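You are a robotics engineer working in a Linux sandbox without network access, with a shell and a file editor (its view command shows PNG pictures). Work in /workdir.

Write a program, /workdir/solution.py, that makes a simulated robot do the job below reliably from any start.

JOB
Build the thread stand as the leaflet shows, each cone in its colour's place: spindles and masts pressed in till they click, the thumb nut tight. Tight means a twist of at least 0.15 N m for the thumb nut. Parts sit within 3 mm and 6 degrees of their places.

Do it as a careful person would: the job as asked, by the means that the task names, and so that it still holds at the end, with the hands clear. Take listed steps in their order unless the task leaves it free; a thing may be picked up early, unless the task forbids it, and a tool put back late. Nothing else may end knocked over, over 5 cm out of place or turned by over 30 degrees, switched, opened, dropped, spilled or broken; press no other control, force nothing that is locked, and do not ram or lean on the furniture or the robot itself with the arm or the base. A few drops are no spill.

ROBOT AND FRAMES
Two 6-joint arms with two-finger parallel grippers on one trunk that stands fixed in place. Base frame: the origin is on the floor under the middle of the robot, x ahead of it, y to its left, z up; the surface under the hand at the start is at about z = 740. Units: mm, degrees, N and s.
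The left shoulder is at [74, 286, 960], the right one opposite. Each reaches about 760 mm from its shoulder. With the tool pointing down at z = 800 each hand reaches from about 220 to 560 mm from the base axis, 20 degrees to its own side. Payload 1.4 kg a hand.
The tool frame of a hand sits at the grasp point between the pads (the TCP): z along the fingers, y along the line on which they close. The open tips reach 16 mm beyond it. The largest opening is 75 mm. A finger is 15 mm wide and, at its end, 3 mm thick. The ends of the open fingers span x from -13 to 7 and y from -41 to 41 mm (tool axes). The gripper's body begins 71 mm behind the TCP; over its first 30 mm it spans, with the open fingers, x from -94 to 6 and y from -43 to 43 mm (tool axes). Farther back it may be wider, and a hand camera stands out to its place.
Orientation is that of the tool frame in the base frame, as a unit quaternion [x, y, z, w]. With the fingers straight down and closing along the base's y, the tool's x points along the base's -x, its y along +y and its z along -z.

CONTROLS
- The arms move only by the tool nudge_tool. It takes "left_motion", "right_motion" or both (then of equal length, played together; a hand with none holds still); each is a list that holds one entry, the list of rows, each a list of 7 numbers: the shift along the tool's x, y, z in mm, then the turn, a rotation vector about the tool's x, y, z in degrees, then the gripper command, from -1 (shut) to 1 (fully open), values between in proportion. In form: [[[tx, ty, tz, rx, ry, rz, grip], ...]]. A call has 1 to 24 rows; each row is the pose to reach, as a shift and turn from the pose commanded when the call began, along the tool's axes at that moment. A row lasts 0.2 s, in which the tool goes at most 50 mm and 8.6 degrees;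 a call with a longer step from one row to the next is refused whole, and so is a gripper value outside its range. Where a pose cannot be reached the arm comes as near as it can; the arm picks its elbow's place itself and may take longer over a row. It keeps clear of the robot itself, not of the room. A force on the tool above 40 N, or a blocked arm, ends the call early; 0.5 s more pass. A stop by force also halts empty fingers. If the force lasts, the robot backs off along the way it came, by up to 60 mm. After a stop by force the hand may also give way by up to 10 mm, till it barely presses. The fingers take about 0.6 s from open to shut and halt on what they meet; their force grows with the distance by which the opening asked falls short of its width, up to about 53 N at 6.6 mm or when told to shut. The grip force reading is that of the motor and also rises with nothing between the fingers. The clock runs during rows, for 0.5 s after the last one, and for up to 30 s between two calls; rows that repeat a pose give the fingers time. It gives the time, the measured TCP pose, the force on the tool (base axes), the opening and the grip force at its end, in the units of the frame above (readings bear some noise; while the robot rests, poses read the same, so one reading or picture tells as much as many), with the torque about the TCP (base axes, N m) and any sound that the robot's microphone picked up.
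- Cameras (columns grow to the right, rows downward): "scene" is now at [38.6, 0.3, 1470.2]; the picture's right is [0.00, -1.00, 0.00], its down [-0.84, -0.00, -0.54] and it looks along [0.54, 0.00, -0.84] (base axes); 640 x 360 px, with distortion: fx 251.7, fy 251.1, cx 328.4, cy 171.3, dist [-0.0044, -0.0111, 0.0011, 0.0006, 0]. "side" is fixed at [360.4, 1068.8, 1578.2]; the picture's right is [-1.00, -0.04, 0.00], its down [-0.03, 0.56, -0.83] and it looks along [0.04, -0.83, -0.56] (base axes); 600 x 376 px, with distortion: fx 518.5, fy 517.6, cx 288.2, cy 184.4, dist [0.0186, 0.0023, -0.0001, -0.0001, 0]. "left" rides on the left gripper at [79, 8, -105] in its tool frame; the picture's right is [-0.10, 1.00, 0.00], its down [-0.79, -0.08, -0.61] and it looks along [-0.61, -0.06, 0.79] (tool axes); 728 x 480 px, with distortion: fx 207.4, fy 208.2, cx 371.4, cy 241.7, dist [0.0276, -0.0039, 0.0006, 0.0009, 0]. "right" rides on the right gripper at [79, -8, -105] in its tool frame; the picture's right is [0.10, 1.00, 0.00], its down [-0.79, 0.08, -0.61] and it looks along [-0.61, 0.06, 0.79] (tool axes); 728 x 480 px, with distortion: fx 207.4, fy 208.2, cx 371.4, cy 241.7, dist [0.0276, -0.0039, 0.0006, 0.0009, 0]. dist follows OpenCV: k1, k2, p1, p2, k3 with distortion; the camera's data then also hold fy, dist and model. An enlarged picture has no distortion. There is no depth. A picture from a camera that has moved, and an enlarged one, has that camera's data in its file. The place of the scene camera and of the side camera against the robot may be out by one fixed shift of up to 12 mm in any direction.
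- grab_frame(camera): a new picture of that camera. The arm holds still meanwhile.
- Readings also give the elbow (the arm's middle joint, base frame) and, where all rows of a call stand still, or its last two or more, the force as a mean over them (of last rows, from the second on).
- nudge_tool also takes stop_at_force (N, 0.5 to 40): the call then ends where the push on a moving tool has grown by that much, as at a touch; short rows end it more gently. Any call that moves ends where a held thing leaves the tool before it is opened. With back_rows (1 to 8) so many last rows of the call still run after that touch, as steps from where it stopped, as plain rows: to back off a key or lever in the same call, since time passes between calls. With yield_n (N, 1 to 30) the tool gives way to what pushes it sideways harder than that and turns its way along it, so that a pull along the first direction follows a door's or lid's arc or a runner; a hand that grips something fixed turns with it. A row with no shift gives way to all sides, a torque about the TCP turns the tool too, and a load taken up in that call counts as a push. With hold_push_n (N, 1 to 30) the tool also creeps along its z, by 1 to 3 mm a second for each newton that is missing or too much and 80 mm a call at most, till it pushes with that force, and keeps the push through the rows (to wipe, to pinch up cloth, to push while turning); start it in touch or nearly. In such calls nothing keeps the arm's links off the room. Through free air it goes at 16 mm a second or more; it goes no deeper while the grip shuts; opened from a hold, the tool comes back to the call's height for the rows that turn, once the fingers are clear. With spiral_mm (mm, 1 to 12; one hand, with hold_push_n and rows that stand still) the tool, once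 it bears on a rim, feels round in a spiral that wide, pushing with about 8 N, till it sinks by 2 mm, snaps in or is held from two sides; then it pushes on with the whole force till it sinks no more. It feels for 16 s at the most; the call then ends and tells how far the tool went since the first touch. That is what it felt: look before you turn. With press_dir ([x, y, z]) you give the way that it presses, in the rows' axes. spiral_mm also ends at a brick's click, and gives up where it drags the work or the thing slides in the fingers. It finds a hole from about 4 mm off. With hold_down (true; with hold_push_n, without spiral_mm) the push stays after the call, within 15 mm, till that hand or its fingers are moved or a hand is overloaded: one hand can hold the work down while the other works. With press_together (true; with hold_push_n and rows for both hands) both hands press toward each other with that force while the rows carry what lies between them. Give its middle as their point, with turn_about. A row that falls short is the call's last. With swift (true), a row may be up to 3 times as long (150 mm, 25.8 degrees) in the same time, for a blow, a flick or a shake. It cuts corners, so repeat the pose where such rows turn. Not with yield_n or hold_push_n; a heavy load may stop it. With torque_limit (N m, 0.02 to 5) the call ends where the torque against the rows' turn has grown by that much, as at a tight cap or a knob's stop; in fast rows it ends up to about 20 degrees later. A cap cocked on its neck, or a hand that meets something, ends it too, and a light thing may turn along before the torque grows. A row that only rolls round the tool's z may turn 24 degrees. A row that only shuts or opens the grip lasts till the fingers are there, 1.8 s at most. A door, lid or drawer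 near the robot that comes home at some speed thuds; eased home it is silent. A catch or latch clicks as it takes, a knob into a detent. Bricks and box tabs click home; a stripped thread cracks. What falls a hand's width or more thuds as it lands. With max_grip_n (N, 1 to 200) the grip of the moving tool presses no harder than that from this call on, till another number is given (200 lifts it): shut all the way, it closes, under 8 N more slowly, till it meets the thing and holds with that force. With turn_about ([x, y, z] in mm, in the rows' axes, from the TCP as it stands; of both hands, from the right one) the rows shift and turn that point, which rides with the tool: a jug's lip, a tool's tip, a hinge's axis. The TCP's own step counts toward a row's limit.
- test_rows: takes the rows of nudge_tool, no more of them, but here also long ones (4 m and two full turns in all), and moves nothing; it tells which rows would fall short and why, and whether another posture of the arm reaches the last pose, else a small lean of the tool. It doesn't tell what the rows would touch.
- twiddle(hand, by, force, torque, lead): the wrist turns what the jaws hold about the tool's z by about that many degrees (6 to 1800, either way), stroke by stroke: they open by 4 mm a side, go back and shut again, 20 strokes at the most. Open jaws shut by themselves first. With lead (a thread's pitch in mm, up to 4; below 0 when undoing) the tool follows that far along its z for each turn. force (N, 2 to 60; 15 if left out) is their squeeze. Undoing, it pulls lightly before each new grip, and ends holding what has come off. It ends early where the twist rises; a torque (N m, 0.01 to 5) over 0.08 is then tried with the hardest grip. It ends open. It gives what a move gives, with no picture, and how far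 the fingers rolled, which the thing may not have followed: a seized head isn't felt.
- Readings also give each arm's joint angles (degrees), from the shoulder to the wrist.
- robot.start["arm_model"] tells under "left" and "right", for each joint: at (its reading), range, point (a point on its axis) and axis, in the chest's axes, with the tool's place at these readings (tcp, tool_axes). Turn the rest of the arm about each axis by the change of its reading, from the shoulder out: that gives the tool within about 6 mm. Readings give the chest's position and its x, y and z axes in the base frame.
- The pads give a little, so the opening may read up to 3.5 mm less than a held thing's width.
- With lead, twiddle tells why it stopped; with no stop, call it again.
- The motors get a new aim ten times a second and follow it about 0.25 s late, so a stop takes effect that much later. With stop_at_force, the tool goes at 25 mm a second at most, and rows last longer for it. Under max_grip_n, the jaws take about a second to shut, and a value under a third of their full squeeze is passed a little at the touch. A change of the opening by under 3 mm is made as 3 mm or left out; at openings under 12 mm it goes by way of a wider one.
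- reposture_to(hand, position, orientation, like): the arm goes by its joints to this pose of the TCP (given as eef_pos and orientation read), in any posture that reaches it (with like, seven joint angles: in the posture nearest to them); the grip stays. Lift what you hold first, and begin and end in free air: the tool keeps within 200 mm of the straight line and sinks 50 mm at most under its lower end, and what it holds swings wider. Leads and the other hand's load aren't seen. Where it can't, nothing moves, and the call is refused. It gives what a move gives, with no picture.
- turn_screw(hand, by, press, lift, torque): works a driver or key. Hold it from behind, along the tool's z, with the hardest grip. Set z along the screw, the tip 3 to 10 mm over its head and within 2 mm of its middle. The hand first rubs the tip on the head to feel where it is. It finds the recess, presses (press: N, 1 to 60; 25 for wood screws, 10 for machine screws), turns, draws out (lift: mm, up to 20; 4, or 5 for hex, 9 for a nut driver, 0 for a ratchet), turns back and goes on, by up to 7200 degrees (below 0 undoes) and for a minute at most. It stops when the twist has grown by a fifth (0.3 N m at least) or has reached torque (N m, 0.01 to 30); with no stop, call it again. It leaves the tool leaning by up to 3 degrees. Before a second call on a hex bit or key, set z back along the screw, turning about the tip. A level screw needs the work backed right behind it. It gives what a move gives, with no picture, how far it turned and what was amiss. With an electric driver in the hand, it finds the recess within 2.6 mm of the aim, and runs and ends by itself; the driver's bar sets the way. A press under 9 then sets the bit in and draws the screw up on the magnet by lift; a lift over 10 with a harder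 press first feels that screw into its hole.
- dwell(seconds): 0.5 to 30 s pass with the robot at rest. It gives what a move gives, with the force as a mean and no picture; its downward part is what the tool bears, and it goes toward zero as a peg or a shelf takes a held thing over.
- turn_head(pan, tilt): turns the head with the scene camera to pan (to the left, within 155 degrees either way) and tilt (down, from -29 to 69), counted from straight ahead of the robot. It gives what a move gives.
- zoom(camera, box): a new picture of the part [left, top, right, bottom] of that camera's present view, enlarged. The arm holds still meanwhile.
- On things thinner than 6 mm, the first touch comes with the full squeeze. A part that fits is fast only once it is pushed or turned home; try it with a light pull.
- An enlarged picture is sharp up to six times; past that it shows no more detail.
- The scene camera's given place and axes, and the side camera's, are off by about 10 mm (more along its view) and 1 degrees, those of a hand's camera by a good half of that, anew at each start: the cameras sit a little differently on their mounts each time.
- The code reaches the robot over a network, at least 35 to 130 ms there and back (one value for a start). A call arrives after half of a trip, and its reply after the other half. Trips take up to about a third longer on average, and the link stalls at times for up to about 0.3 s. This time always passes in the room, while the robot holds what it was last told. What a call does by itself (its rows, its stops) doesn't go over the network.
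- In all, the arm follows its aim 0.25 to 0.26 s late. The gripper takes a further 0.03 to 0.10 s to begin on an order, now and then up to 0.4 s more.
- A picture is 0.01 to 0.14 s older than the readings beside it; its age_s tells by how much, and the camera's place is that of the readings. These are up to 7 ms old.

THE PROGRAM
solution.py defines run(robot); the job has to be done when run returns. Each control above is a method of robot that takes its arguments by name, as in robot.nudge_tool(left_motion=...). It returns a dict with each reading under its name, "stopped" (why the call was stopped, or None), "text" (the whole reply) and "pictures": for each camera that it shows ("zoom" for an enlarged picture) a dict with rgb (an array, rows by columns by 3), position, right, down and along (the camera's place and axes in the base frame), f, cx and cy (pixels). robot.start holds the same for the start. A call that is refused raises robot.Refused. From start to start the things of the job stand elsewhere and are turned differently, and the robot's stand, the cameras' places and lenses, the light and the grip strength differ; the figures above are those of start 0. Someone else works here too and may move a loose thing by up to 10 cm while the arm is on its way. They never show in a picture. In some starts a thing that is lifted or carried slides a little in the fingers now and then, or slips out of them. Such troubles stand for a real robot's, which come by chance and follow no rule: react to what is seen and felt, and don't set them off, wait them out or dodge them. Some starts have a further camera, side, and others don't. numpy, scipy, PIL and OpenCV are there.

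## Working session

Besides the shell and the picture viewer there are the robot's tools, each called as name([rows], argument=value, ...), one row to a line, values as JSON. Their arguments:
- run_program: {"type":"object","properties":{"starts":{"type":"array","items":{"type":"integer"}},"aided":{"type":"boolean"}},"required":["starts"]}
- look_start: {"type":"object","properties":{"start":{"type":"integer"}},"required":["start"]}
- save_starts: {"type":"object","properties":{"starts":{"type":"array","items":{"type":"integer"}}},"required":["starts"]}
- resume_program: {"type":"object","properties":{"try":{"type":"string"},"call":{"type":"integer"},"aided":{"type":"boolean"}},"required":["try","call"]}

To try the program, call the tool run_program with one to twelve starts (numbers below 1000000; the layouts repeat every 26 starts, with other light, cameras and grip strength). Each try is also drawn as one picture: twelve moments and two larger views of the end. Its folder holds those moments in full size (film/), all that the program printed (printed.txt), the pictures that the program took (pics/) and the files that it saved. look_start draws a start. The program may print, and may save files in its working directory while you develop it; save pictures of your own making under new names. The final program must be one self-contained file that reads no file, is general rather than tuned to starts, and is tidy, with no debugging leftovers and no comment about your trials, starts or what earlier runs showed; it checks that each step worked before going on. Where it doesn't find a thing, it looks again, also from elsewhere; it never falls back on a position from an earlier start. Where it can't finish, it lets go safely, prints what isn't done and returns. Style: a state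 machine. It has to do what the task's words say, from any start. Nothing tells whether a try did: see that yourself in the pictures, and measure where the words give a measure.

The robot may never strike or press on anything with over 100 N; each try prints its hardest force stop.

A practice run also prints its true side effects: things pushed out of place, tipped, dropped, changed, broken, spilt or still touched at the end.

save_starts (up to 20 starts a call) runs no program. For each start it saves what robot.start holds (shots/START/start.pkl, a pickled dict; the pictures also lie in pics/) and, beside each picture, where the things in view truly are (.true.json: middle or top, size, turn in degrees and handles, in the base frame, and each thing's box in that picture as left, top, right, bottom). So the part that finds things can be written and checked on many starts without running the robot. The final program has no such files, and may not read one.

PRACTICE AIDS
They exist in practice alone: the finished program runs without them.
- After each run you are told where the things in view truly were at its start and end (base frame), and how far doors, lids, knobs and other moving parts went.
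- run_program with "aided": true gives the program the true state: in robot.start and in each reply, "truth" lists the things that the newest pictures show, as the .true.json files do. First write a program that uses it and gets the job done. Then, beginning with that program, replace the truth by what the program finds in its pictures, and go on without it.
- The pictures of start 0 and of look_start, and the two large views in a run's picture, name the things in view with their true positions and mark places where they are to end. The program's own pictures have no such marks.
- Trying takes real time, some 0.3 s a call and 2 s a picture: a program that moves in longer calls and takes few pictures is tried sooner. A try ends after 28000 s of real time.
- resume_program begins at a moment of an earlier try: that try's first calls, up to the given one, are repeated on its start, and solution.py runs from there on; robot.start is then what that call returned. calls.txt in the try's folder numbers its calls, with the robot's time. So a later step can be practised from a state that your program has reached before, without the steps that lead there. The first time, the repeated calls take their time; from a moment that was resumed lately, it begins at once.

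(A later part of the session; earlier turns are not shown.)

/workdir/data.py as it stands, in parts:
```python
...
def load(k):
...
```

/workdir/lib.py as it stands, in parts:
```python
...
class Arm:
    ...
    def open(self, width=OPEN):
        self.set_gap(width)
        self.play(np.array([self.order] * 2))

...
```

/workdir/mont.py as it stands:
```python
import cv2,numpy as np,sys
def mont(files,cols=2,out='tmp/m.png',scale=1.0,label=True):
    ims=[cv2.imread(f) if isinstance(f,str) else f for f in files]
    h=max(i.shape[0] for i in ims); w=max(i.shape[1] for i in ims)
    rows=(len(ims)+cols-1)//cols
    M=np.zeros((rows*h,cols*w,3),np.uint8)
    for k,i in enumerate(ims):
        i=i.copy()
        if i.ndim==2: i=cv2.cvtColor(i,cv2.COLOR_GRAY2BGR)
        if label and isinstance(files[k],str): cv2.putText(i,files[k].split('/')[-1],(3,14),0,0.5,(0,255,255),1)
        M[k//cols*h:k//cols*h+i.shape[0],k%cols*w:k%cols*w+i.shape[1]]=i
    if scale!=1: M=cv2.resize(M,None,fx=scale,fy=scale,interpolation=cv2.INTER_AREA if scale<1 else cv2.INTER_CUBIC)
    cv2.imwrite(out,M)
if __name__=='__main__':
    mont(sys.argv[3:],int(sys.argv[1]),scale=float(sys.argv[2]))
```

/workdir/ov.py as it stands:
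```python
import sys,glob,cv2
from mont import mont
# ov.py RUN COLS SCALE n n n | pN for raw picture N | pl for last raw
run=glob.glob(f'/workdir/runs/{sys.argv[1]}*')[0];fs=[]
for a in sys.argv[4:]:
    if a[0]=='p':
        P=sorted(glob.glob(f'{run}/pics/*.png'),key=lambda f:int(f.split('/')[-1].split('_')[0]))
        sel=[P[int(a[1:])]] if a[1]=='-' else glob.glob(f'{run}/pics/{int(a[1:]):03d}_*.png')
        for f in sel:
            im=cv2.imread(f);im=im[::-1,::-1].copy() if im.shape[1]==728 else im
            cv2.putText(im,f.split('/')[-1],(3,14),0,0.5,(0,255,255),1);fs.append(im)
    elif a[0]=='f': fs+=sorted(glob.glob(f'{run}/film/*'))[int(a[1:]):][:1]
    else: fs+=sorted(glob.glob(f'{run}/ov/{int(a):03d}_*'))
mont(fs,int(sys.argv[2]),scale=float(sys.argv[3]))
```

View /workdir/runs/026_start0/film.png

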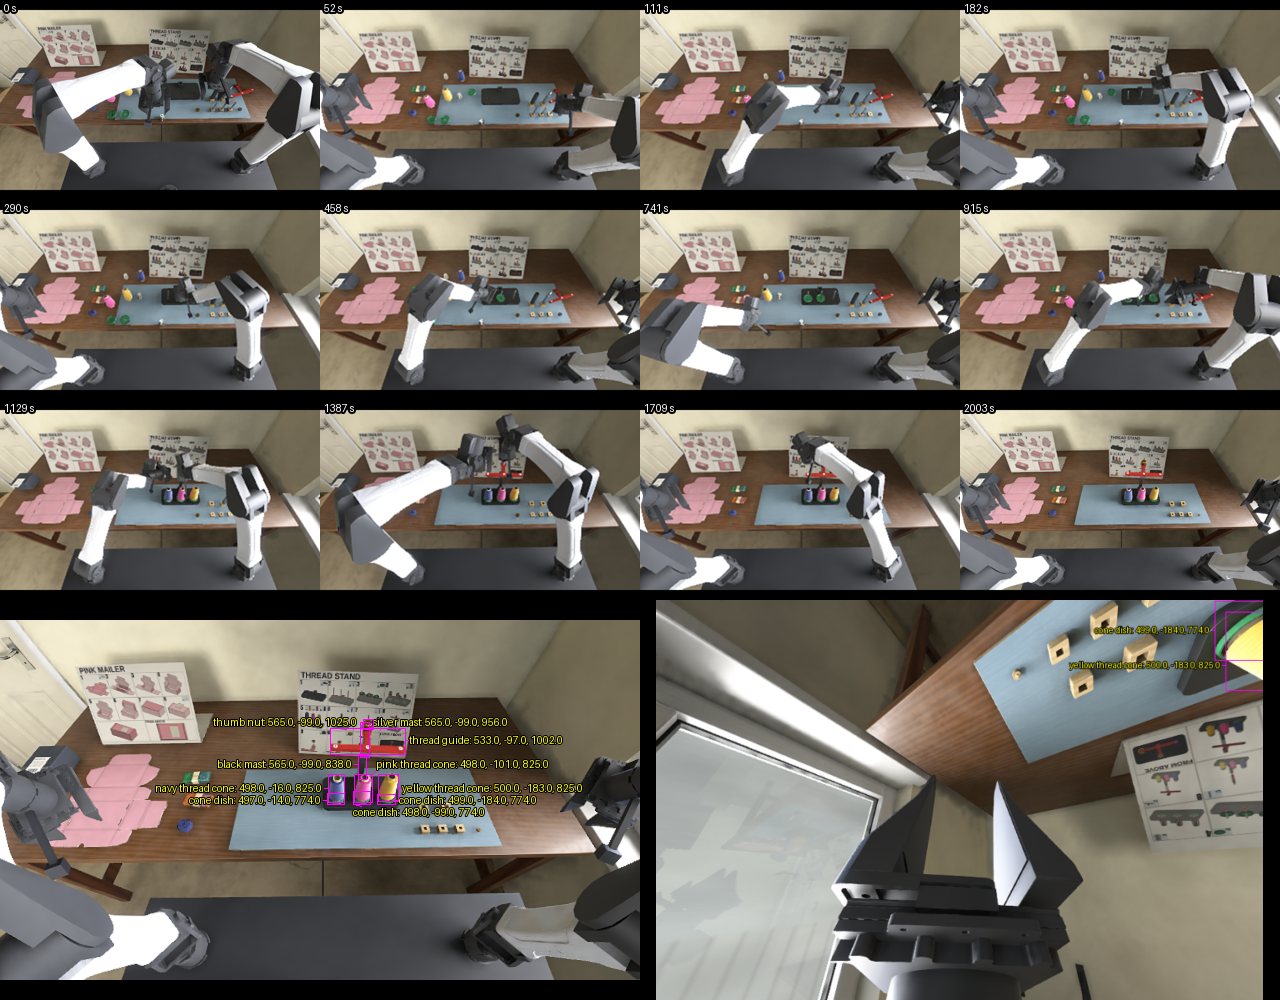

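```bash
cd /workdir; grep -E "STATE (recover|survey|search|make_room|stage|give_up|screw|finish)|TROUBLE|MOVE|SEATED|END|TEXT|nut height|twists|drag|screwing|gone" runs/026_start0/say.txt | cut -c1-220 | head -150
```

```text
[28] gone []
[47] MOVE spindle [ 400.45 -409.46  752.8 ] 0 r p58 az-8 d0 $1.4 -> seat r p58 az31 d0 $1.2
[66] TEXT nudge_tool heard: snap
[71] SEATED spindle True [ 0.27  0.06 -0.3 ] 0.1 92.1
[72] STATE survey tries 0 t 92.1
[90] gone []
[90] MOVE spindle [ 398.35 -299.29  752.8 ] 0 l p35 az-58 d0 $1.3 -> seat l p35 az-29 d0 $1.2
[113] TEXT nudge_tool heard: snap
[118] SEATED spindle True [ 0.61  1.35 -0.02] 0.2 157.0
[119] STATE survey tries 0 t 157.0
[137] gone []
[137] MOVE spindle [ 399.4  -354.39  752.8 ] 0 r p58 az-9 d0 $1.4 -> seat r p57 az11 d0 $1.2
[158] TEXT nudge_tool heard: snap
[163] SEATED spindle True [ 0.13 -0.24 -0.38] 0.9 211.2
[164] STATE survey tries 0 t 211.2
[182] gone []
[182] MOVE dish [579.12  95.84 748.99] 0 r p45 az40 d0 $1.1 -> seat r p45 az21 d0 $1.1
[188] TROUBLE Setback('no free way for the right arm')
[188] STATE recover tries 2 t 236.8
[190] TROUBLE Setback('no free way for the right arm')
[190] STATE recover tries 3 t 239.7
[192] TROUBLE Setback('no free way for the right arm')
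[192] STATE recover tries 4 t 242.4
[194] STATE stage tries 4 t 245.1
[203] MOVE dish [451.89  87.21 749.04] 0 r p45 az53 d0 $1.0 -> seat r p45 az21 d0 $1.1
[221] SEATED dish True [-0.18  0.96  2.21] 4.3 294.1
[221] TROUBLE Setback('the dish does not sit in its place')
[221] STATE recover tries 6 t 294.1
[223] MOVE dish [ 514.2  -105.88  771.21] 4 r p41 az22 d0 $1.1 -> seat r p45 az21 d0 $1.1
[242] SEATED dish True [ 0.22  0.92 -0.36] 0.2 331.5
[243] MOVE dish [363.95 247.98 749.38] 4 r p49 az69 d0 $1.1 -> seat r p45 az21 d0 $1.2
[245] TROUBLE Lost('the dish is not where it was last seen')
[245] STATE recover tries 2 t 338.1
[246] STATE survey tries 2 t 339.8
[264] gone []
[264] MOVE dish [388.14 173.4  748.99] 0 r p45 az50 d0 $1.1 -> seat r p45 az21 d0 $1.2
[285] SEATED dish True [-2.06 -1.03  2.2 ] 6.0 393.4
[285] TROUBLE Setback('the dish does not sit in its place')
[285] STATE recover tries 4 t 393.4
[287] MOVE dish [511.05 -22.69 771.21] 6 l p43 az-34 d0 $1.1 -> seat l p45 az-39 d0 $1.0
[311] SEATED dish True [0.43 2.06 2.22] 4.6 463.0
[311] TROUBLE Setback('the dish does not sit in its place')
[311] STATE recover tries 6 t 463.0
[313] MOVE dish [512.96 -20.65 771.24] 5 l p40 az-42 d0 $1.1 -> seat l p45 az-38 d0 $1.0
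[332] TROUBLE Setback('the dish does not go into its place')
[332] STATE recover tries 8 t 514.0
[349] SEATED dish True [-2.26  2.81  2.46] 5.8 550.0
[349] TROUBLE Setback('the dish does not sit in its place')
[349] STATE recover tries 9 t 550.0
[351] MOVE dish [509.83 -19.6  771.47] 6 l p39 az-36 d0 $1.0 -> seat l p45 az-38 d0 $1.0
[371] TROUBLE Setback('the dish does not go into its place')
[371] STATE recover tries 11 t 598.8
[385] TROUBLE Setback('the dish does not go into its place')
[385] STATE recover tries 12 t 633.3
[403] SEATED dish True [-1.11  4.24  2.43] 5.9 676.1
[403] TROUBLE Setback('the dish does not sit in its place')
[403] STATE recover tries 13 t 676.1
[405] MOVE dish [510.68 -17.34 771.45] 6 l p39 az-40 d0 $1.1 -> seat l p45 az-38 d0 $1.0
[431] SEATED dish True [ 0.49  1.86 -0.43] 0.3 736.4
[432] MOVE dish [360.92 330.87 750.72] 14 l p49 az52 d0 $1.9 -> seat l p37 az-18 d0 $1.6
[451] SEATED dish True [-1.78 -1.28  0.28] 0.3 776.2
[452] STATE survey tries 0 t 776.2
[470] gone []
[470] MOVE holder [532.69 174.25 749.01] 0 l p45 az-4 d0 $0.9 -> seat l p45 az-43 d0 $1.2
[491] SEATED holder True [-1.19  1.41  1.49] 0.2 825.5
[492] MOVE holder [338.3   19.17 748.95] 0 r p45 az61 d0 $0.8 -> seat r p45 az47 d0 $1.2
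[517] SEATED holder True [-0.59  0.14  0.85] 0.0 872.5
[518] MOVE holder [726.7  306.53 740.03] 0 l p38 az-4 d0 $1.0 -> seat l p38 az-43 d0 $1.4
[545] SEATED holder True [-0.67 -0.19  1.88] 1.9 927.1
[546] STATE survey tries 0 t 927.1
[565] gone []
[565] MOVE pink cone [480.94 366.64 740.52] 2 l p38 az11 d0 $0.8 -> seat l p40 az-38 d0 $0.7
[586] SEATED pink cone True [-3.78  3.14  1.1 ] 0.7 977.7
[586] TROUBLE Setback('the pink cone does not sit in its place')
[586] STATE recover tries 2 t 977.7
[588] MOVE pink cone [ 510.49 -103.58  773.3 ] 1 l p39 az-39 d0 $0.7 -> seat l p40 az-38 d0 $0.7
[605] SEATED pink cone True [-1.61  0.03  1.42] 0.7 1006.0
[606] MOVE navy cone [715.47 183.87 740.58] 2 l p38 az-9 d0 $0.8 -> seat l p40 az-28 d0 $0.7
[621] SEATED navy cone True [-0.68 -1.3   0.65] 0.3 1031.9
[622] MOVE yellow cone [525.87 251.94 749.63] 0 r p25 az50 d0 $1.2 -> seat r p25 az12 d0 $1.1
[644] SEATED yellow cone True [-1.64 -0.45 -0.48] 1.6 1076.0
[645] STATE survey tries 0 t 1076.0
[662] gone []
[662] MOVE black mast [ 473.36 -307.86  752.  ] 0 r p42 az2 d0 $0.8 -> seat r p42 az2 d0 $0.8
[689] TEXT nudge_tool heard: snap
[694] SEATED black mast True [ 0.17  0.8  -0.84] 1.3 1133.0
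[695] MOVE silver mast [ 474.95 -383.06  752.  ] 0 r p27 az2 d0 $1.3 -> seat r p27 az1 d0 $1.1
[696] TROUBLE Setback('no free way for the right arm')
[696] STATE recover tries 2 t 1140.3
[698] MOVE silver mast [ 474.95 -383.06  752.  ] 0 r p27 az2 d0 $1.3 -> seat r p27 az1 d0 $1.1
[698] TROUBLE Setback('no free way for the right arm')
[698] STATE recover tries 4 t 1142.9
[700] MOVE silver mast [ 474.95 -383.06  752.  ] 0 r p27 az2 d0 $1.3 -> seat r p27 az1 d0 $1.1
[722] TEXT nudge_tool heard: snap
[727] SEATED silver mast True [ 2.46 -0.03 -1.79] 0.8 1203.3
[728] MOVE guide [ 590.49 -508.07  748.86] 1 r p46 az19 d0 $1.0 -> seat r p45 az2 d0 $2.1
[752] SEATED guide True [ 1.24 -0.64  3.47] 5.0 1252.5
[752] TROUBLE Setback('the guide does not sit in its place')
[752] STATE recover tries 2 t 1252.5
[754] MOVE guide [ 580.63 -104.27  997.49] 5 r p40 az-1 d0 $1.7 -> seat r p45 az4 d0 $1.7
[778] SEATED guide True [ 0.8  -0.64  2.83] 4.5 1290.6
[779] MOVE collar [ 401.75 -474.54  757.  ] 0 r p45 az-20 d0 $1.1 -> seat r p45 az4 d0 $2.0
[800] TROUBLE Setback('the collar does not go into its place')
[800] STATE recover tries 2 t 1338.7
[817] TROUBLE Setback('the collar does not go into its place')
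[817] STATE recover tries 3 t 1371.5
[842] SEATED collar True [-0.29 -1.37  2.61] 2.4 1402.6
[843] MOVE nut [ 395.64 -207.    748.98] 0 r p45 az30 d0 $1.2 -> seat r p45 az23 d0 $1.0
[844] TROUBLE Setback('no free way for the right arm')
[844] STATE recover tries 2 t 1409.6
[846] MOVE nut [ 395.64 -207.    748.98] 0 r p45 az30 d0 $1.2 -> seat r p45 az23 d0 $1.0
[852] TROUBLE Setback('no free way for the right arm')
[852] STATE recover tries 4 t 1425.3
[874] SEATED nut True [-0.75 -2.68  8.6 ] 0.4 1479.0
[874] TROUBLE Setback('the nut does not sit in its place')
[874] STATE recover tries 5 t 1479.0
[876] MOVE nut [ 580.23 -106.58 1026.62] 0 r p38 az22 d0 $0.8 -> seat r p37 az22 d0 $1.0
[894] SEATED nut True [-0.8  -1.57  8.3 ] 0.7 1507.7
[894] TROUBLE Setback('the nut does not sit in its place')
[894] STATE recover tries 7 t 1507.7
[896] MOVE nut [ 580.31 -105.14 1026.32] 1 r p38 az22 d0 $0.8 -> seat r p37 az22 d0 $1.0
[917] SEATED nut True [-0.93 -0.89  8.38] 0.6 1543.4
[917] TROUBLE Setback('the nut does not sit in its place')
[917] STATE recover tries 9 t 1543.4
[919] MOVE nut [ 580.51 -104.51 1026.39] 1 r p38 az22 d0 $0.8 -> seat r p37 az22 d0 $1.0
[938] SEATED nut True [ 0.46 -1.55  8.03] 0.6 1578.1
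[938] TROUBLE Setback('the nut does not sit in its place')
[938] STATE recover tries 11 t 1578.1
[940] MOVE nut [ 581.78 -104.86 1026.05] 1 r p38 az22 d0 $0.8 -> seat r p37 az22 d0 $1.0
[964] SEATED nut True [ 0.36 -1.69  7.99] 0.6 1622.3
[964] STATE screw tries 0 t 1622.3
[965] screwing right 25 35.0 -37.5
[967] nut height 7.72 [ 0.49 -1.57] 1628.9
[990] nut height 6.7 [ 1.02 -0.8 ] 1674.6
[1012] nut height 5.73 [ 1.3 -0.3] 1719.9
[1034] nut height 4.59 [1.46 0.05] 1764.3
[1056] nut height 3.49 [1.71 0.3 ] 1807.5
[1078] nut height 2.24 [-0.47  0.42] 1851.4
[1100] nut height 1.48 [-0.74  0.51] 1895.3
[1123] nut height 0.79 [-1.06  0.62] 1940.6
[1134] nut height 0.88 [-1.31  0.34] 1959.5
[1134] drag [ 0.01  0.05  0.    0.    0.08  0.01  0.02  0.01  0.07 -0.04  0.04 -0.01  0.    0.03  0.05  0.04 -0.01  0.05  0.05  0.01  0.    0.07  0.    0.03  0.03  0.06  0.05  0.04  0.04 -0.04  0.02  0.06 -0.07
[1144] twists 32.0 [0.15 0.14 0.06 0.17 0.22 0.18 0.12]
[1153] twists 37.0 [0.25 0.27 0.16 0.11 0.15 0.34] drag 0.02
[1156] STATE survey tries 0 t 1996.6
[1173] gone []
[1173] STATE finish tries 0 t 2001.5
[1173] END pics 358 real 3477 cpu 143
```

```bash
cd /workdir; grep -E "STATE (survey|search|make_room|stage|give_up|screw|finish)|TROUBLE|MOVE|SEATED|END|TEXT|nut height|twists|drag|screwing|mast dist" runs/026_start28/say.txt | cut -c1-260 | head -120
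```

```text
[43] mast distance [600.7  656.41]
[43] MOVE spindle [ 421.84 -143.08  752.8 ] 0 l p50 az-49 d0 $1.2 -> seat l p50 az-30 d0 $1.1
[68] TEXT nudge_tool heard: snap
[73] SEATED spindle True [0.41 0.15 0.18] 0.4 97.3
[74] MOVE spindle [ 422.45 -198.16  752.8 ] 0 l p50 az-59 d0 $1.3 -> seat l p50 az-20 d0 $1.1
[95] TEXT nudge_tool heard: snap
[100] SEATED spindle True [-0.57  0.39 -0.01] 0.1 157.1
[101] MOVE spindle [ 423.01 -253.2   752.8 ] 0 r p50 az1 d0 $1.3 -> seat r p50 az21 d0 $1.1
[123] TEXT nudge_tool heard: snap
[128] SEATED spindle True [-0.41 -0.07  0.63] 0.7 203.1
[129] STATE survey tries 0 t 203.1
[151] MOVE dish [675.42 281.79 749.95] 3 l p47 az-12 d0 $1.1 -> seat l p45 az-19 d0 $1.0
[172] SEATED dish True [-4.21  0.42  2.79] 5.7 253.1
[172] TROUBLE Setback('the dish does not sit in its place')
[174] MOVE dish [536.48  48.6  771.79] 6 l p40 az-18 d0 $1.1 -> seat l p45 az-19 d0 $1.0
[195] SEATED dish True [-0.8   1.32  0.11] 0.1 301.9
[196] MOVE dish [433.97 169.49 749.  ] 1 l p44 az-20 d0 $1.2 -> seat l p45 az-19 d0 $1.0
[212] SEATED dish True [-1.05 -0.41  2.24] 4.6 329.8
[212] TROUBLE Setback('the dish does not sit in its place')
[214] MOVE dish [538.69 132.73 771.25] 5 l p41 az-19 d0 $1.1 -> seat l p45 az-19 d0 $1.0
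[233] SEATED dish True [-0.56  0.62 -0.39] 0.2 374.1
[234] MOVE dish [378.01 285.11 749.16] 5 r p41 az57 d0 $1.3 -> seat r p37 az21 d0 $1.1
[256] SEATED dish True [ 0.29 -0.    0.04] 0.1 425.6
[257] MOVE holder [590.26 255.26 749.  ] 0 l p45 az-13 d0 $0.7 -> seat l p45 az-22 d0 $1.1
[280] SEATED holder True [-1.34  0.36  1.71] 0.5 471.6
[281] MOVE holder [420.78 -10.96 749.02] 0 l p45 az-63 d0 $0.9 -> seat l p45 az-22 d0 $1.1
[304] SEATED holder True [-0.81  0.43  1.1 ] 0.1 508.8
[305] MOVE holder [471.03 396.62 749.01] 0 l p45 az-3 d0 $0.9 -> seat l p45 az-44 d0 $1.3
[330] SEATED holder True [-1.17  0.53  1.42] 1.1 556.8
[331] MOVE pink cone [410.21 544.52 740.04] 0 l p40 az31 d0 $0.8 -> seat l p40 az-29 d0 $0.7
[351] SEATED pink cone True [-2.67  2.    0.55] 1.0 594.7
[352] MOVE navy cone [667.56 449.45 750.07] 2 l p38 az10 d0 $0.7 -> seat l p40 az-19 d0 $0.7
[369] SEATED navy cone True [-0.83 -0.98  0.26] 0.8 625.7
[370] MOVE yellow cone [537.05 514.57 740.96] 2 l p38 az20 d0 $0.7 -> seat l p40 az-9 d0 $0.9
[389] SEATED yellow cone True [-4.25 -0.24  0.51] 1.0 663.9
[389] TROUBLE Setback('the yellow cone does not sit in its place')
[391] MOVE yellow cone [536.91 -36.5  772.7 ] 1 r p41 az31 d0 $0.7 -> seat r p40 az31 d0 $0.7
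[411] SEATED yellow cone True [-2.98 -2.09  0.77] 0.7 703.1
[412] MOVE black mast [ 496.83 -152.16  752.  ] 0 r p27 az-1 d0 $1.2 -> seat r p27 az1 d0 $1.4
[442] TEXT nudge_tool heard: snap
[447] SEATED black mast True [ 0.45 -0.44  0.11] 1.5 771.4
[448] MOVE silver mast [ 498.18 -227.68  752.  ] 0 r p27 az1 d0 $1.1 -> seat r p27 az1 d0 $1.5
[448] TROUBLE Setback('no free way for the right arm')
[450] MOVE silver mast [ 498.18 -227.68  752.  ] 0 r p27 az1 d0 $1.1 -> seat r p27 az1 d0 $1.5
[469] TEXT nudge_tool heard: snap
[474] SEATED silver mast True [ 0.3   0.26 -0.11] 2.1 824.1
[475] MOVE guide [ 612.65 -312.    748.97] 0 r p45 az33 d0 $1.0 -> [448.8 217.9 749. ] r p45 az76 d0 $1.2
[482] STATE stage tries 1 t 836.2
[482] TROUBLE Setback('no free way for the right arm')
[484] STATE stage tries 2 t 840.7
[484] TROUBLE Setback('no free way for the right arm')
[486] STATE stage tries 3 t 845.6
[495] MOVE guide [ 503.   -275.09  749.03] 0 r p60 az-83 d0 $3.3 -> [472.23  40.11 749.  ] r p60 az86 d0 $2.4
[504] STATE stage tries 4 t 871.2
[504] TROUBLE Setback('no free way for the right arm')
[506] STATE stage tries 5 t 877.2
[517] MOVE guide [470.35  38.97 748.82] 0 l p38 az-4 d0 $2.1 -> seat l p38 az0 d0 $2.1
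[540] SEATED guide True [-0.47 -0.19  0.56] 3.6 942.5
[541] MOVE collar [ 423.64 -318.02  757.  ] 0 r p45 az0 d0 $1.9 -> [411.9  113.12 749.  ] r p45 az50 d0 $1.7
[548] STATE stage tries 1 t 956.5
[556] TEXT nudge_tool right hand out of reach, approached as far as the arm can: row 5 (row 5: the arm would meet the other arm; short by 6.0 mm and 0.0 degrees)
[556] TROUBLE Setback('the right arm was stopped: out of reach')
[558] MOVE collar [411.9  113.12 749.  ] 0 l p38 az-29 d0 $2.0 -> seat l p38 az-30 d0 $2.5
[559] TEXT nudge_tool right hand out of reach, approached as far as the arm can: row 1 (row 1: the arm would meet the other arm; short by 17.0 mm and 2.0 degrees)
[559] TROUBLE Setback('the right arm was stopped: out of reach')
[561] MOVE collar [411.9  113.12 749.  ] 0 l p38 az-29 d0 $2.0 -> seat l p38 az-30 d0 $2.5
[562] TEXT nudge_tool right hand out of reach, approached as far as the arm can: row 1 (row 1: the arm would meet the other arm; short by 20.0 mm and 2.0 degrees)
[562] TROUBLE Setback('the right arm was stopped: out of reach')
[564] MOVE collar [411.9  113.12 749.  ] 0 l p38 az-29 d0 $2.0 -> seat l p38 az-30 d0 $2.5
[565] TEXT nudge_tool right hand out of reach, approached as far as the arm can: row 1 (row 1: the arm would meet the other arm; short by 20.0 mm and 2.0 degrees)
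[565] TROUBLE Setback('the right arm was stopped: out of reach')
[567] MOVE collar [411.9  113.12 749.  ] 0 l p38 az-29 d0 $2.0 -> seat l p38 az-30 d0 $2.5
[568] TEXT nudge_tool right hand out of reach, approached as far as the arm can: row 1 (row 1: the arm would meet the other arm; short by 21.0 mm and 2.0 degrees)
[568] TROUBLE Setback('the right arm was stopped: out of reach')
[570] MOVE collar [411.9  113.12 749.  ] 0 l p38 az-29 d0 $2.0 -> seat l p38 az-30 d0 $2.5
[571] TEXT nudge_tool right hand out of reach, approached as far as the arm can: row 1 (row 1: the arm would meet the other arm; short by 19.0 mm and 2.0 degrees)
[571] TROUBLE Setback('the right arm was stopped: out of reach')
[573] MOVE collar [411.9  113.12 749.  ] 0 l p38 az-29 d0 $2.0 -> seat l p38 az-30 d0 $2.5
[574] TEXT nudge_tool right hand out of reach, approached as far as the arm can: row 1 (row 1: the arm would meet the other arm; short by 21.0 mm and 2.0 degrees)
[574] TROUBLE Setback('the right arm was stopped: out of reach')
[576] MOVE collar [411.9  113.12 749.  ] 0 l p38 az-29 d0 $2.0 -> seat l p38 az-30 d0 $2.5
[577] TEXT nudge_tool right hand out of reach, approached as far as the arm can: row 1 (row 1: the arm would meet the other arm; short by 20.0 mm and 2.0 degrees)
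[577] TROUBLE Setback('the right arm was stopped: out of reach')
[577] STATE give_up tries 16 t 995.6
[583] END pics 169 real 1369 cpu 104
```

```bash
cd /workdir; awk '/^\[264\] MOVE/,/^\[432\] MOVE/' runs/026_start0/say.txt | grep -v STATE | cut -c1-200 | head -120
```

```text
[264] MOVE dish [388.14 173.4  748.99] 0 r p45 az50 d0 $1.1 -> seat r p45 az21 d0 $1.2
[267] fit134 locate sup 0.89/118 lens[-1.0 0.5 -0.1 0.1 0.0 0.2] base[0.0 0.0 0.0 0.0 0.0 0.0]
[267] fit135 dish sup 0.69/344 dish[0.3 0.8 -0.2 0.3 0.4 0.6]
[267] grip dish r p45 az50 d0 $1.1 shift [ 0.36  0.71 -0.21  0.29  0.42 -0.37]
[270] gap 55.5 miss [ 1.43  0.49 -0.29  0.09 -0.16  0.35]
[272] fit136 dish sup 0.62/319 dish[3.8 6.3 -0.8 0.8 0.0 0.8]
[272] fit137 dish sup 0.62/321 dish[4.1 6.5 -0.9 0.8 0.0 1.1]
[272] in hand True [-3.11 -5.04  0.58 -0.68 -0.2  -0.47] 55.5
[274] fit138 locate sup 0.71/202 lens[-0.1 -0.2 -0.2 -0.1 0.0 0.0] base[0.4 0.1 0.0 0.0 -0.0 -0.1]
[274] fit139 dish sup 0.65/323 dish[0.5 -0.6 0.1 -0.7 -0.6 -0.4]
[274] fit140 dish sup 0.65/325 dish[0.6 -0.7 0.0 -0.7 -0.7 -4.2]
[275] aligned [ 0.87  1.23 -7.19  1.    0.31  0.4 ] [  0.74  -0.13  87.87  -0.19  -0.1  -30.16]
[277] glided [  2.5    0.85   4.67   0.57  -0.65 -30.08]
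[278] push 0.9 3.0 0.0 [  2.46   0.5    4.41   0.49  -0.5  -30.  ] [0.1 0.5 0.2]
[279] push 1.5 4.4 2.0 [  2.36   0.6    1.8    0.28  -0.06 -29.77] [-3.8 -2.2  1.9]
[280] push 0.9 1.3 0.0 [  1.9    1.42   1.73   0.33  -0.22 -29.74] [ 0.8 -0.2  0.5]
[281] push 1.5 1.7 2.0 [  3.21  -0.43   0.27   0.37  -0.27 -29.87] [0.9 1.8 0.2]
[285] fit141 locate sup 0.71/497 lens[1.0 0.4 -0.3 0.2 -0.1 -0.2] base[-0.2 -0.1 0.0 0.0 -0.0 0.1]
[285] fit142 dish sup 0.63/375 dish[-2.5 -1.1 2.2 3.6 -4.8 0.0]
[285] fit143 dish sup 0.63/380 dish[-2.6 -1.1 2.2 3.4 -4.9 3.2]
[285] SEATED dish True [-2.06 -1.03  2.2 ] 6.0 393.4
[285] TROUBLE Setback('the dish does not sit in its place')
[287] glance 
[287] MOVE dish [511.05 -22.69 771.21] 6 l p43 az-34 d0 $1.1 -> seat l p45 az-39 d0 $1.0
[290] fit144 locate sup 0.76/736 lens[0.1 0.4 -0.2 -0.1 0.1 0.0] base[-0.2 -0.3 0.0 0.0 -0.0 0.2]
[290] fit145 dish sup 0.70/350 dish[-0.5 -0.9 0.2 -0.2 0.4 -1.6]
[290] grip dish l p43 az-34 d0 $1.1 shift [-0.49 -0.78  0.23 -0.37  0.25  0.34]
[292] gap 55.3 miss [ 2.43 -0.76  1.91 -0.42 -0.42  0.41]
[294] fit146 dish sup 0.66/322 dish[3.0 -3.8 -1.1 1.0 0.3 0.6]
[294] fit147 dish sup 0.63/321 dish[6.0 -5.6 -1.7 0.0 0.1 0.3]
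[294] in hand True [-1.33  2.58  2.82 -1.37 -0.74 -0.24] 55.3
[296] fit148 locate sup 0.82/570 lens[0.0 1.1 -0.3 0.1 -0.1 -0.1] base[0.9 -0.8 0.0 0.0 0.0 0.4]
[296] fit149 dish sup 0.67/325 dish[3.4 -1.3 -0.8 -0.3 -0.6 -0.0]
[296] fit150 dish sup 0.63/333 dish[0.8 -0.9 -0.3 -0.5 0.1 7.8]
[298] aligned [-1.6   0.34 -6.8   0.4   0.65 -0.44] [  1.08   0.05  87.54   0.34  -0.22 -32.93]
[300] glided [  2.88  -3.18   7.61  -0.3   -1.15 -33.01]
[301] push 0.9 4.6 0.0 [  4.13   0.12   6.74  -0.03  -0.74 -32.57] [-3.4  2.9  1.3]
[302] push 1.5 6.7 2.0 [  4.41   0.78   6.13   0.25  -0.36 -32.62] [-3.3  1.   2.1]
[303] push 1.5 6.1 3.5 [  4.11   0.35   5.15  -0.05  -0.18 -32.75] [1.3 0.4 1.5]
[304] push 1.5 5.2 5.0 [  4.63   0.94   2.07   0.15   0.2  -32.85] [-3.1  1.3  0.7]
[305] push 0.9 1.6 0.0 [  3.44  -0.29   2.77  -0.14  -0.8  -32.58] [ 5.7 -3.1 -2.4]
[306] push 1.5 2.8 2.0 [  3.97   0.58   2.13  -0.02  -0.22 -32.82] [ 3.2 -2.7 -0.3]
[307] push 1.5 2.1 3.5 [  4.06   0.49   0.51   0.12  -0.19 -32.66] [-3.9  1.6  1.7]
[311] fit151 locate sup 0.75/879 lens[-0.6 -0.4 0.0 -0.1 0.2 -0.1] base[-0.3 0.1 -0.0 -0.0 0.0 0.1]
[311] fit152 dish sup 0.59/365 dish[-0.0 2.1 2.2 -3.6 -2.9 0.0]
[311] fit153 dish sup 0.61/366 dish[-0.0 2.2 2.2 -3.6 -2.9 -1.0]
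[311] SEATED dish True [0.43 2.06 2.22] 4.6 463.0
[311] TROUBLE Setback('the dish does not sit in its place')
[313] glance 
[313] MOVE dish [512.96 -20.65 771.24] 5 l p40 az-42 d0 $1.1 -> seat l p45 az-38 d0 $1.0
[315] fit154 locate sup 0.73/782 lens[-0.1 0.0 0.0 0.0 -0.0 -0.1] base[0.3 -0.1 -0.0 -0.0 0.0 0.0]
[315] fit155 dish sup 0.71/362 dish[-1.8 1.6 0.2 -0.9 -1.2 -0.2]
[315] grip dish l p40 az-42 d0 $1.1 shift [-2.11  1.91 -0.03 -0.94 -1.18 -0.2 ]
[317] gap 55.4 miss [ 0.43 -0.61 -0.99 -0.01  0.2   0.15]
[319] fit156 dish sup 0.69/308 dish[5.3 -4.6 -0.7 -0.1 0.0 1.0]
[319] in hand True [-4.76  4.1  -0.26  0.04  0.26  0.16] 55.4
[321] fit157 locate sup 0.83/586 lens[0.2 0.0 -0.1 -0.0 -0.1 -0.0] base[0.1 -0.1 0.0 0.0 0.0 -0.0]
[321] fit158 dish sup 0.66/330 dish[-1.2 -0.9 0.1 -0.7 0.5 -0.3]
[321] fit159 dish sup 0.66/331 dish[-1.8 -0.6 0.2 -0.5 0.6 -2.0]
[323] aligned [ 2.32  0.16 -5.84  0.62 -0.67  0.46] [  0.61   0.14  87.3    0.17   0.03 -29.96]
[325] glided [  1.1   -1.6    4.31  -0.14  -0.39 -30.14]
[326] push 0.9 3.0 0.0 [  0.93  -1.53   3.84  -0.18  -0.52 -29.95] [-0.2 -1.1  0.8]
[327] push 1.5 3.8 2.0 [  1.85  -0.41   1.74   0.01  -0.15 -29.96] [ 0.2 -0.4  0.4]
[328] push 0.9 1.2 0.0 [  1.31  -0.92   1.66  -0.18  -0.56 -30.09] [ 0.7 -1.9 -0.1]
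[329] push 1.5 1.7 2.0 [  1.98  -0.36   1.84  -0.16   0.15 -29.94] [ 3.5 -3.1 -0.3]
[330] push 1.5 1.8 3.5 [  2.66  -1.22   1.39  -0.24   0.   -30.16] [ 0.  -0.5  0.6]
[331] push 1.5 1.4 5.0 [  4.25  -0.9    1.38   0.    -0.11 -30.02] [-0.2 -0.7  1.6]
[332] TROUBLE Setback('the dish does not go into its place')
[335] fit160 dish sup 0.65/317 dish[2.0 0.4 -0.3 0.3 -0.8 1.1]
[335] fit161 dish sup 0.66/318 dish[1.9 0.3 -0.3 0.3 -0.9 1.5]
[335] in hand True [-0.7   0.46  0.31  0.34  0.31  0.16] 55.4
[337] fit162 locate sup 0.85/547 lens[-0.0 0.0 -0.3 0.0 -0.0 -0.0] base[-0.2 0.4 0.0 -0.0 0.0 -0.1]
[337] fit163 dish sup 0.67/332 dish[-0.6 -1.0 -0.0 -0.8 0.5 1.2]
[337] fit164 dish sup 0.69/332 dish[-0.7 -1.0 0.0 -0.7 0.6 2.6]
[338] aligned [ 0.88  0.8  -7.62  0.81 -0.58 -0.34] [  0.94   0.03  88.82   0.06  -0.19 -28.06]
[340] glided [  3.    -1.62   6.23  -0.2   -0.79 -28.01]
[341] push 0.9 3.2 0.0 [  2.69  -1.38   4.97  -0.26  -0.83 -28.04] [ 0.6 -0.6  2.4]
[342] push 1.5 5.0 2.0 [  2.81  -0.87   4.4    0.02  -0.29 -27.93] [-0.5 -0.6  0.2]
[343] push 1.5 4.4 3.5 [  2.94  -1.13   1.94   0.04  -0.07 -28.21] [ 1.1 -2.2  0.5]
[344] push 0.9 1.4 0.0 [  2.    -2.37   2.09  -0.29  -0.72 -28.08] [ 3.5 -2.4 -1.1]
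[345] push 1.5 2.1 2.0 [  2.72  -0.96   0.94  -0.09   0.01 -28.03] [ 0.1 -1.4  1.6]
[349] fit165 locate sup 0.73/815 lens[-0.5 -0.2 -0.1 -0.1 0.1 -0.0] base[-0.6 0.1 -0.0 -0.0 0.0 0.0]
[349] fit166 dish sup 0.71/372 dish[-2.9 2.9 2.5 -2.9 -5.0 -0.1]
[349] SEATED dish True [-2.26  2.81  2.46] 5.8 550.0
[349] TROUBLE Setback('the dish does not sit in its place')
[351] glance 
[351] MOVE dish [509.83 -19.6  771.47] 6 l p39 az-36 d0 $1.0 -> seat l p45 az-38 d0 $1.0
[353] fit167 locate sup 0.72/718 lens[0.3 0.5 0.2 -0.0 0.0 0.2] base[-0.2 -0.6 -0.0 0.0 -0.0 0.1]
[353] fit168 dish sup 0.71/354 dish[-0.4 -0.6 -0.0 0.2 0.0 -0.5]
[353] grip dish l p39 az-36 d0 $1.0 shift [-0.46 -0.63  0.    0.08  0.08  0.45]
[355] gap 55.4 miss [ 0.12  0.12 -0.85 -0.23 -0.07  0.22]
[357] fit169 dish sup 0.70/293 dish[5.3 -4.2 -0.4 0.9 0.4 0.5]
[357] in hand True [-5.36  4.53 -0.55 -1.14 -0.44 -0.26] 55.4
[359] fit170 locate sup 0.87/490 lens[-0.2 -0.6 -0.1 -0.0 -0.1 -0.2] base[0.6 0.3 0.0 0.0 0.0 0.0]
[359] fit171 dish sup 0.72/315 dish[2.0 -1.4 -0.5 -0.5 -0.1 -0.1]
[364] aligned [-0.59  1.55 -6.55  0.32 -0.12  0.51] [  0.4    0.62  89.24   0.15  -0.11 -29.84]
[366] glided [  1.99  -2.42   5.31  -0.29  -0.76 -30.05]
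[367] push 0.9 3.0 0.0 [  2.84  -0.91   3.87  -0.19  -0.69 -30.14] [-3.4  2.4  1.5]
[368] push 1.5 3.9 2.0 [  1.82  -2.25   2.25   0.13  -0.33 -30.07] [-3.   1.9  1.3]
[369] push 1.5 2.3 3.5 [  3.56  -0.7    1.23  -0.04   0.01 -30.23] [-2.8  0.3  1.9]
[370] push 1.5 1.2 5.0 [  4.17  -1.1    1.1    0.01  -0.32 -30.29] [-4.2  1.9  1.9]
[371] TROUBLE Setback('the dish does not go into its place')
[374] fit172 dish sup 0.68/328 dish[-0.6 -0.6 0.1 -0.8 0.3 -0.4]
[374] in hand True [-1.49  1.5   0.59  1.3  -0.18  0.45] 55.4
[376] fit173 locate sup 0.89/485 lens[0.1 -0.0 -0.2 0.0 -0.0 0.0] base[-0.5 -1.8 0.0 -0.0 0.0 -0.1]
[376] fit174 dish sup 0.66/326 dish[0.1 0.1 0.0 0.0 -0.0 -0.7]
[376] fit175 dish sup 0.66/326 dish[0.1 0.1 0.0 -0.0 -0.0 -2.4]
[378] aligned [-0.46 -2.25 -7.64 -0.05  0.26 -0.61] [ -1.02  -0.94  88.32   0.06   0.12 -31.26]
[380] glided [  2.01  -0.74   5.78  -0.24  -0.47 -30.85]
[381] push 0.9 3.0 0.0 [  2.35  -0.34   4.82  -0.16  -0.53 -30.89] [-0.2 -0.5  0.6]
[382] push 1.5 4.8 2.0 [  2.75   0.89   3.12   0.21  -0.01 -31.  ] [ 0.  -1.1  0.1]
[383] push 1.5 3.1 3.5 [  2.5   -0.39   1.75   0.01   0.11 -31.2 ] [ 3.4 -2.2  0. ]
[384] push 1.5 1.7 5.0 [  4.35  -0.34   1.11   0.07   0.03 -31.05] [-4.9  0.9  2.1]
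[385] TROUBLE Setback('the dish does not go into its place')
[388] fit176 dish sup 0.68/320 dish[0.7 0.5 -0.1 0.5 -0.6 1.2]
[388] in hand True [-2.    1.19  0.69  0.8   0.49 -0.03] 55.4
[390] fit177 locate sup 0.88/484 lens[-0.1 0.1 -0.4 0.1 0.0 -0.0] base[0.7 3.4 0.0 -0.0 0.0 0.7]
[390] fit178 dish sup 0.66/330 dish[-0.8 -0.6 0.1 -0.7 0.5 -0.3]
[390] fit179 dish sup 0.66/322 dish[-0.0 0.1 0.0 0.1 -0.1 2.4]
[391] aligned [ 0.87  4.55 -7.61  0.76 -0.57 -0.01] [  0.03  -0.29  87.67  -0.02   0.04 -31.1 ]
```

```bash
cd /workdir; python3 ov.py 026_start0 2 1 135 156 169 153; ls runs/026_start0/pics | sed -n '150,156p'
```

```text
116_zoom.png
1188_zoom.json
1188_zoom.png
1189_right.json
1189_right.png
1199_zoom.json
1199_zoom.png
```

View /workdir/tmp/m.png

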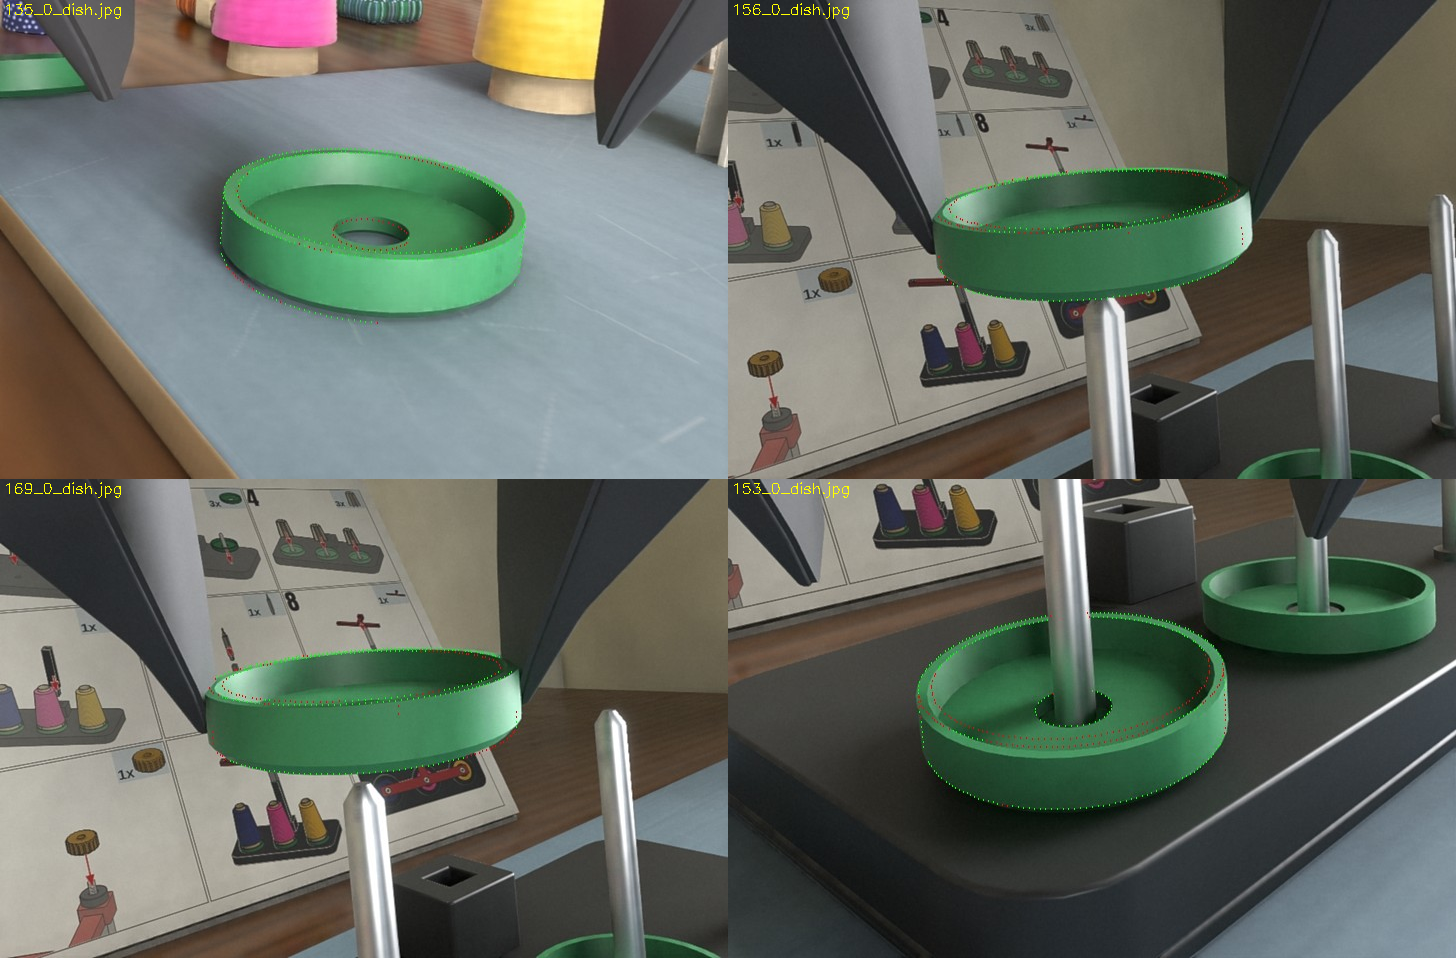

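```bash
cd /workdir; cat truth.py; python3 - <<'E'
import json,glob,collections,numpy as np
S=collections.defaultdict(list)
for f in glob.glob('shots/*/pics/*scene.true.json'):
    d=json.load(open(f));d=d if isinstance(d,list) else d.get('things',d)
    for t in d:
        if t.get('tilt',0)<0.5: S[t['name']].append(t['size'])
for k,v in S.items(): print(k,len(v),np.min(v,0),np.median(v,0),np.max(v,0))
print(d[0])
E
cat dims.py | head -60
```

```text
import json,glob,sys
def truth(s):
    T={}
    for f in glob.glob(f'shots/{s}/pics/*.true.json'):
        d=json.load(open(f))
        for t in d['things']:
            T[(t['name'],tuple(t.get('centre',t.get('top',[0]))))]=t
    return T
if __name__=='__main__':
  for s in sys.argv[1:]:
    print('==',s)
    for k,t in sorted(truth(s).items()):
        print('  ',{a:b for a,b in t.items() if a!='box'})
cone dish 102 [58. 58. 11.] [58. 58. 11.] [58. 58. 11.]
cone holder 116 [34. 34. 45.] [34. 34. 45.] [34. 34. 45.]
navy thread cone 36 [ 54.  54. 105.] [ 54.  54. 105.] [ 54.  54. 105.]
pink thread cone 38 [ 54.  54. 105.] [ 54.  54. 105.] [ 54.  54. 105.]
yellow thread cone 34 [ 54.  54. 105.] [ 54.  54. 105.] [ 54.  54. 105.]
thread guide 36 [196.  88.  16.] [196.  88.  16.] [196.  88.  16.]
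spacer collar 40 [22. 22.  8.] [22. 22.  8.] [22. 22.  8.]
spindle 120 [14. 14. 99.] [14. 14. 99.] [14. 14. 99.]
black mast 40 [ 18.  18. 132.] [ 18.  18. 132.] [ 18.  18. 132.]
silver mast 40 [ 16.  16. 148.] [ 16.  16. 148.] [ 16.  16. 148.]
{'name': 'cone dish', 'centre': [458.0, 261.0, 754.0], 'size': [58.0, 58.0, 11.0], 'yaw': -123.0, 'tilt': 0, 'foot_top_z': [749.0, 760.0], 'box': [257, 173, 274, 190]}
from lib import *
import lib
D=dict(matx=340.,maty=900.,matt=9.,bx0=-42.,bx1=88.,by=130.,br=20.,bh=18.,bf=2.,hr=4.3,hy=85.,sx=65.,ss=32.,sh=48.,si=14.,
 spr=4.,spc=7.,spc0=15.,spc1=18.,spt=93.,blk=24.,blkh=19.,mblk=28.,mblkh=24.,bm0=22.,bmi=12.,sm0=22.,sm1=116.,sm2=130.,smq=11.,smr=3.,
 dr=29.,dri=27.,dh=11.,dhole=8.,df=2.,hr0=17.,hr1=12.5,hz=40.,hcore=8.,hh=4.5,
 c0r=22.,c0=7.,c1r=27.,c2r=19.,c2=98.,c3r=12.,c3i=10.,nr=12.,nh=12.,n0=1.,nhole=3.,colr=11.,colh=3.5,
 gx=65.,gw=9.,gl=98.,gh=12.,ghub=12.,ghubh=16.,gi=6.,gs=8.,gsh=12.,ge=5.)
def make(D):
    d=type('d',(),D);S={}
    S['mat']=Shape(4).rim(rectangle(-d.matx/2,d.matx/2,-d.maty/2,d.maty/2),0,hole=True).solid(np.vstack([level(rectangle(-d.matx/2,d.matx/2,-d.maty/2,d.maty/2),z) for z in(-9,-1)]))
    s=Shape(1).prism(rectangle(d.bx0,d.bx1,-d.by,d.by,d.br),d.bf,d.bh,foot=False).prism(square(d.ss,d.sx),d.bh,d.sh,foot=False).rim(square(d.si,d.sx),d.sh,hole=True)
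    for y in(-d.hy,0,d.hy): s.rim(circle(d.hr,(0,y),20),d.bh,hole=True)
    S['base']=s
    S['spindle']=Shape().drum(d.spc0,d.spc,d.spc1,d.spc).drum(d.spc1,d.spr,d.spt,d.spr,False,False).drum(d.spt,d.spr,99,1.5,False,True)
    S['block']=Shape().prism(square(d.blk),0,d.blkh)
    S['mblock']=Shape().prism(square(d.mblk),0,d.mblkh)
    S['black']=Shape().prism(square(18),d.bm0,132).rim(square(d.bmi),132,hole=True)
    S['silver']=Shape().prism(square(16),d.sm0,d.sm1).prism(square(d.smq),d.sm1,d.sm2,False,False).drum(d.sm2+1,d.smr,148,d.smr,False)
    S['dish']=Shape().drum(0,d.dr,d.dh,d.dr).rim(circle(d.dri),d.dh,hole=True)
    s=Shape().rim(circle(d.hh),45,hole=True).rim(circle(d.hcore),45,hole=True)
    for k in range(8):
        o=heading(45*k);t=heading(45*k+90)
        for sg in(-1,1): s.edge(o*d.hr0+t*sg,o*d.hr1+t*sg+EZ*d.hz,o,t*sg)
    S['holder']=s.solid(np.vstack([level(circle(d.hr0-3,count=8),0),level(circle(d.hr1-3,count=8),44)]))
    S['cone']=Shape().drum(0,d.c0r,d.c0,d.c0r-.5,True,False).drum(d.c0,d.c1r,d.c2,d.c2r).drum(d.c2,d.c3r+.5,105,d.c3r).rim(circle(d.c3i),105,hole=True)
    S['nut']=Shape().drum(d.n0,d.nr,d.nh,d.nr).rim(circle(d.nhole),d.nh,hole=True)
    S['collar']=Shape().drum(0.5,d.colr,7.5,d.colr).rim(circle(d.colh),8,hole=True)
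    s=Shape().prism(square(2*d.ghub),0,d.ghubh).rim(square(2*d.gi),d.ghubh,hole=True).prism(rectangle(-d.gx-d.gw,-d.gx+d.gw,-d.gl,d.gl),0,d.gh).prism(rectangle(-d.gx,-d.ghub+1,-d.gs,d.gs),0,d.gsh)
    for y in(-85,0,85): s.rim(circle(d.ge,(-d.gx,y),16),d.gh+1,hole=True)
    S['guide']=s
    return S
```

```bash
cd /workdir; ls runs/026_start0/pics/*.png | wc -l; ls runs/026_start0/pics/*.png | sed 's/.*\///' | sort -n | sed -n '1,60p' | tr '\n' ' '; head -30 runs/026_start0/calls.txt; cat runs/026_start0/pics/116_zoom.json; ls runs/026_start0/ck | wc -l; du -sh runs/026_start0 runs; df -h /workdir | tail -1; cat off.py | head -20
```

```text
362
000_left.png 000_right.png 000_scene.png 000_side.png 010_scene.png 011_zoom.png 012_zoom.png 013_zoom.png 014_zoom.png 015_zoom.png 016_zoom.png 017_zoom.png 018_zoom.png 019_zoom.png 020_zoom.png 021_zoom.png 022_zoom.png 023_zoom.png 024_zoom.png 025_zoom.png 026_zoom.png 027_zoom.png 028_zoom.png 029_zoom.png 030_zoom.png 033_left.png 034_zoom.png 036_left.png 037_zoom.png 040_left.png 041_zoom.png 045_right.png 046_zoom.png 048_right.png 049_zoom.png 052_right.png 053_zoom.png 056_zoom.png 061_zoom.png 067_zoom.png 068_zoom.png 084_zoom.png 085_zoom.png 089_zoom.png 090_zoom.png 091_zoom.png 092_zoom.png 093_zoom.png 094_zoom.png 095_zoom.png 096_zoom.png 097_zoom.png 098_zoom.png 099_zoom.png 100_zoom.png 101_zoom.png 102_zoom.png 103_zoom.png 104_zoom.png 108_zoom.png 1 3.8 s nudge_tool
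2 4.5 s reposture_to
3 5.9 s nudge_tool
4 8.8 s nudge_tool
5 9.6 s reposture_to
6 11.0 s nudge_tool
7 12.0 s turn_head
8 12.1 s grab_frame
9 12.1 s zoom
10 12.2 s zoom
11 12.3 s zoom
12 12.4 s zoom
13 12.5 s zoom
14 12.5 s zoom
15 12.6 s zoom
16 12.7 s zoom
17 12.8 s zoom
18 12.8 s zoom
19 12.9 s zoom
20 13.0 s zoom
21 13.1 s zoom
22 13.2 s zoom
23 13.2 s zoom
24 13.3 s zoom
25 13.4 s zoom
26 13.5 s zoom
27 13.6 s zoom
28 13.6 s zoom
29 25.4 s nudge_tool
30 25.4 s grab_frame
{"position": [329.6, -163.4, 818.7], "right": [0.8863, 0.4621, 0.0312], "down": [-0.0067, -0.0545, 0.9984], "along": [0.4632, -0.8851, -0.0452], "f": 403.1, "cx": 364.8, "cy": 263.9, "age_s": 0.112}177
308M	runs/026_start0
1.2G	runs
/dev/vda        252G  3.5G   78G   5% /
import json,glob,pickle,os,sys
from lib import *
import lib
from mont import mont
np.set_printoptions(precision=2,suppress=True,linewidth=170)
def loadpic(f):
    d=json.load(open(f.replace('.png','.json')));d['rgb']=cv2.imread(f)[:,:,::-1].copy();return d
def draw(view,bodies,scenery=(),sc=1,flip=False):
    im=cv2.resize(view.rgb[:,:,::-1],None,fx=sc,fy=sc,interpolation=cv2.INTER_CUBIC)
    for b in bodies:
        t=Trace(view,b,[*bodies,*scenery],5/sc)
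        for uv,s in zip(t.uv,t.support()):
            u,v=np.rint((uv+.5)*sc-.5).astype(int);im[v,u]=(0,255,0) if s>.4 else (0,0,255)
    return im[::-1,::-1].copy() if flip else im
```

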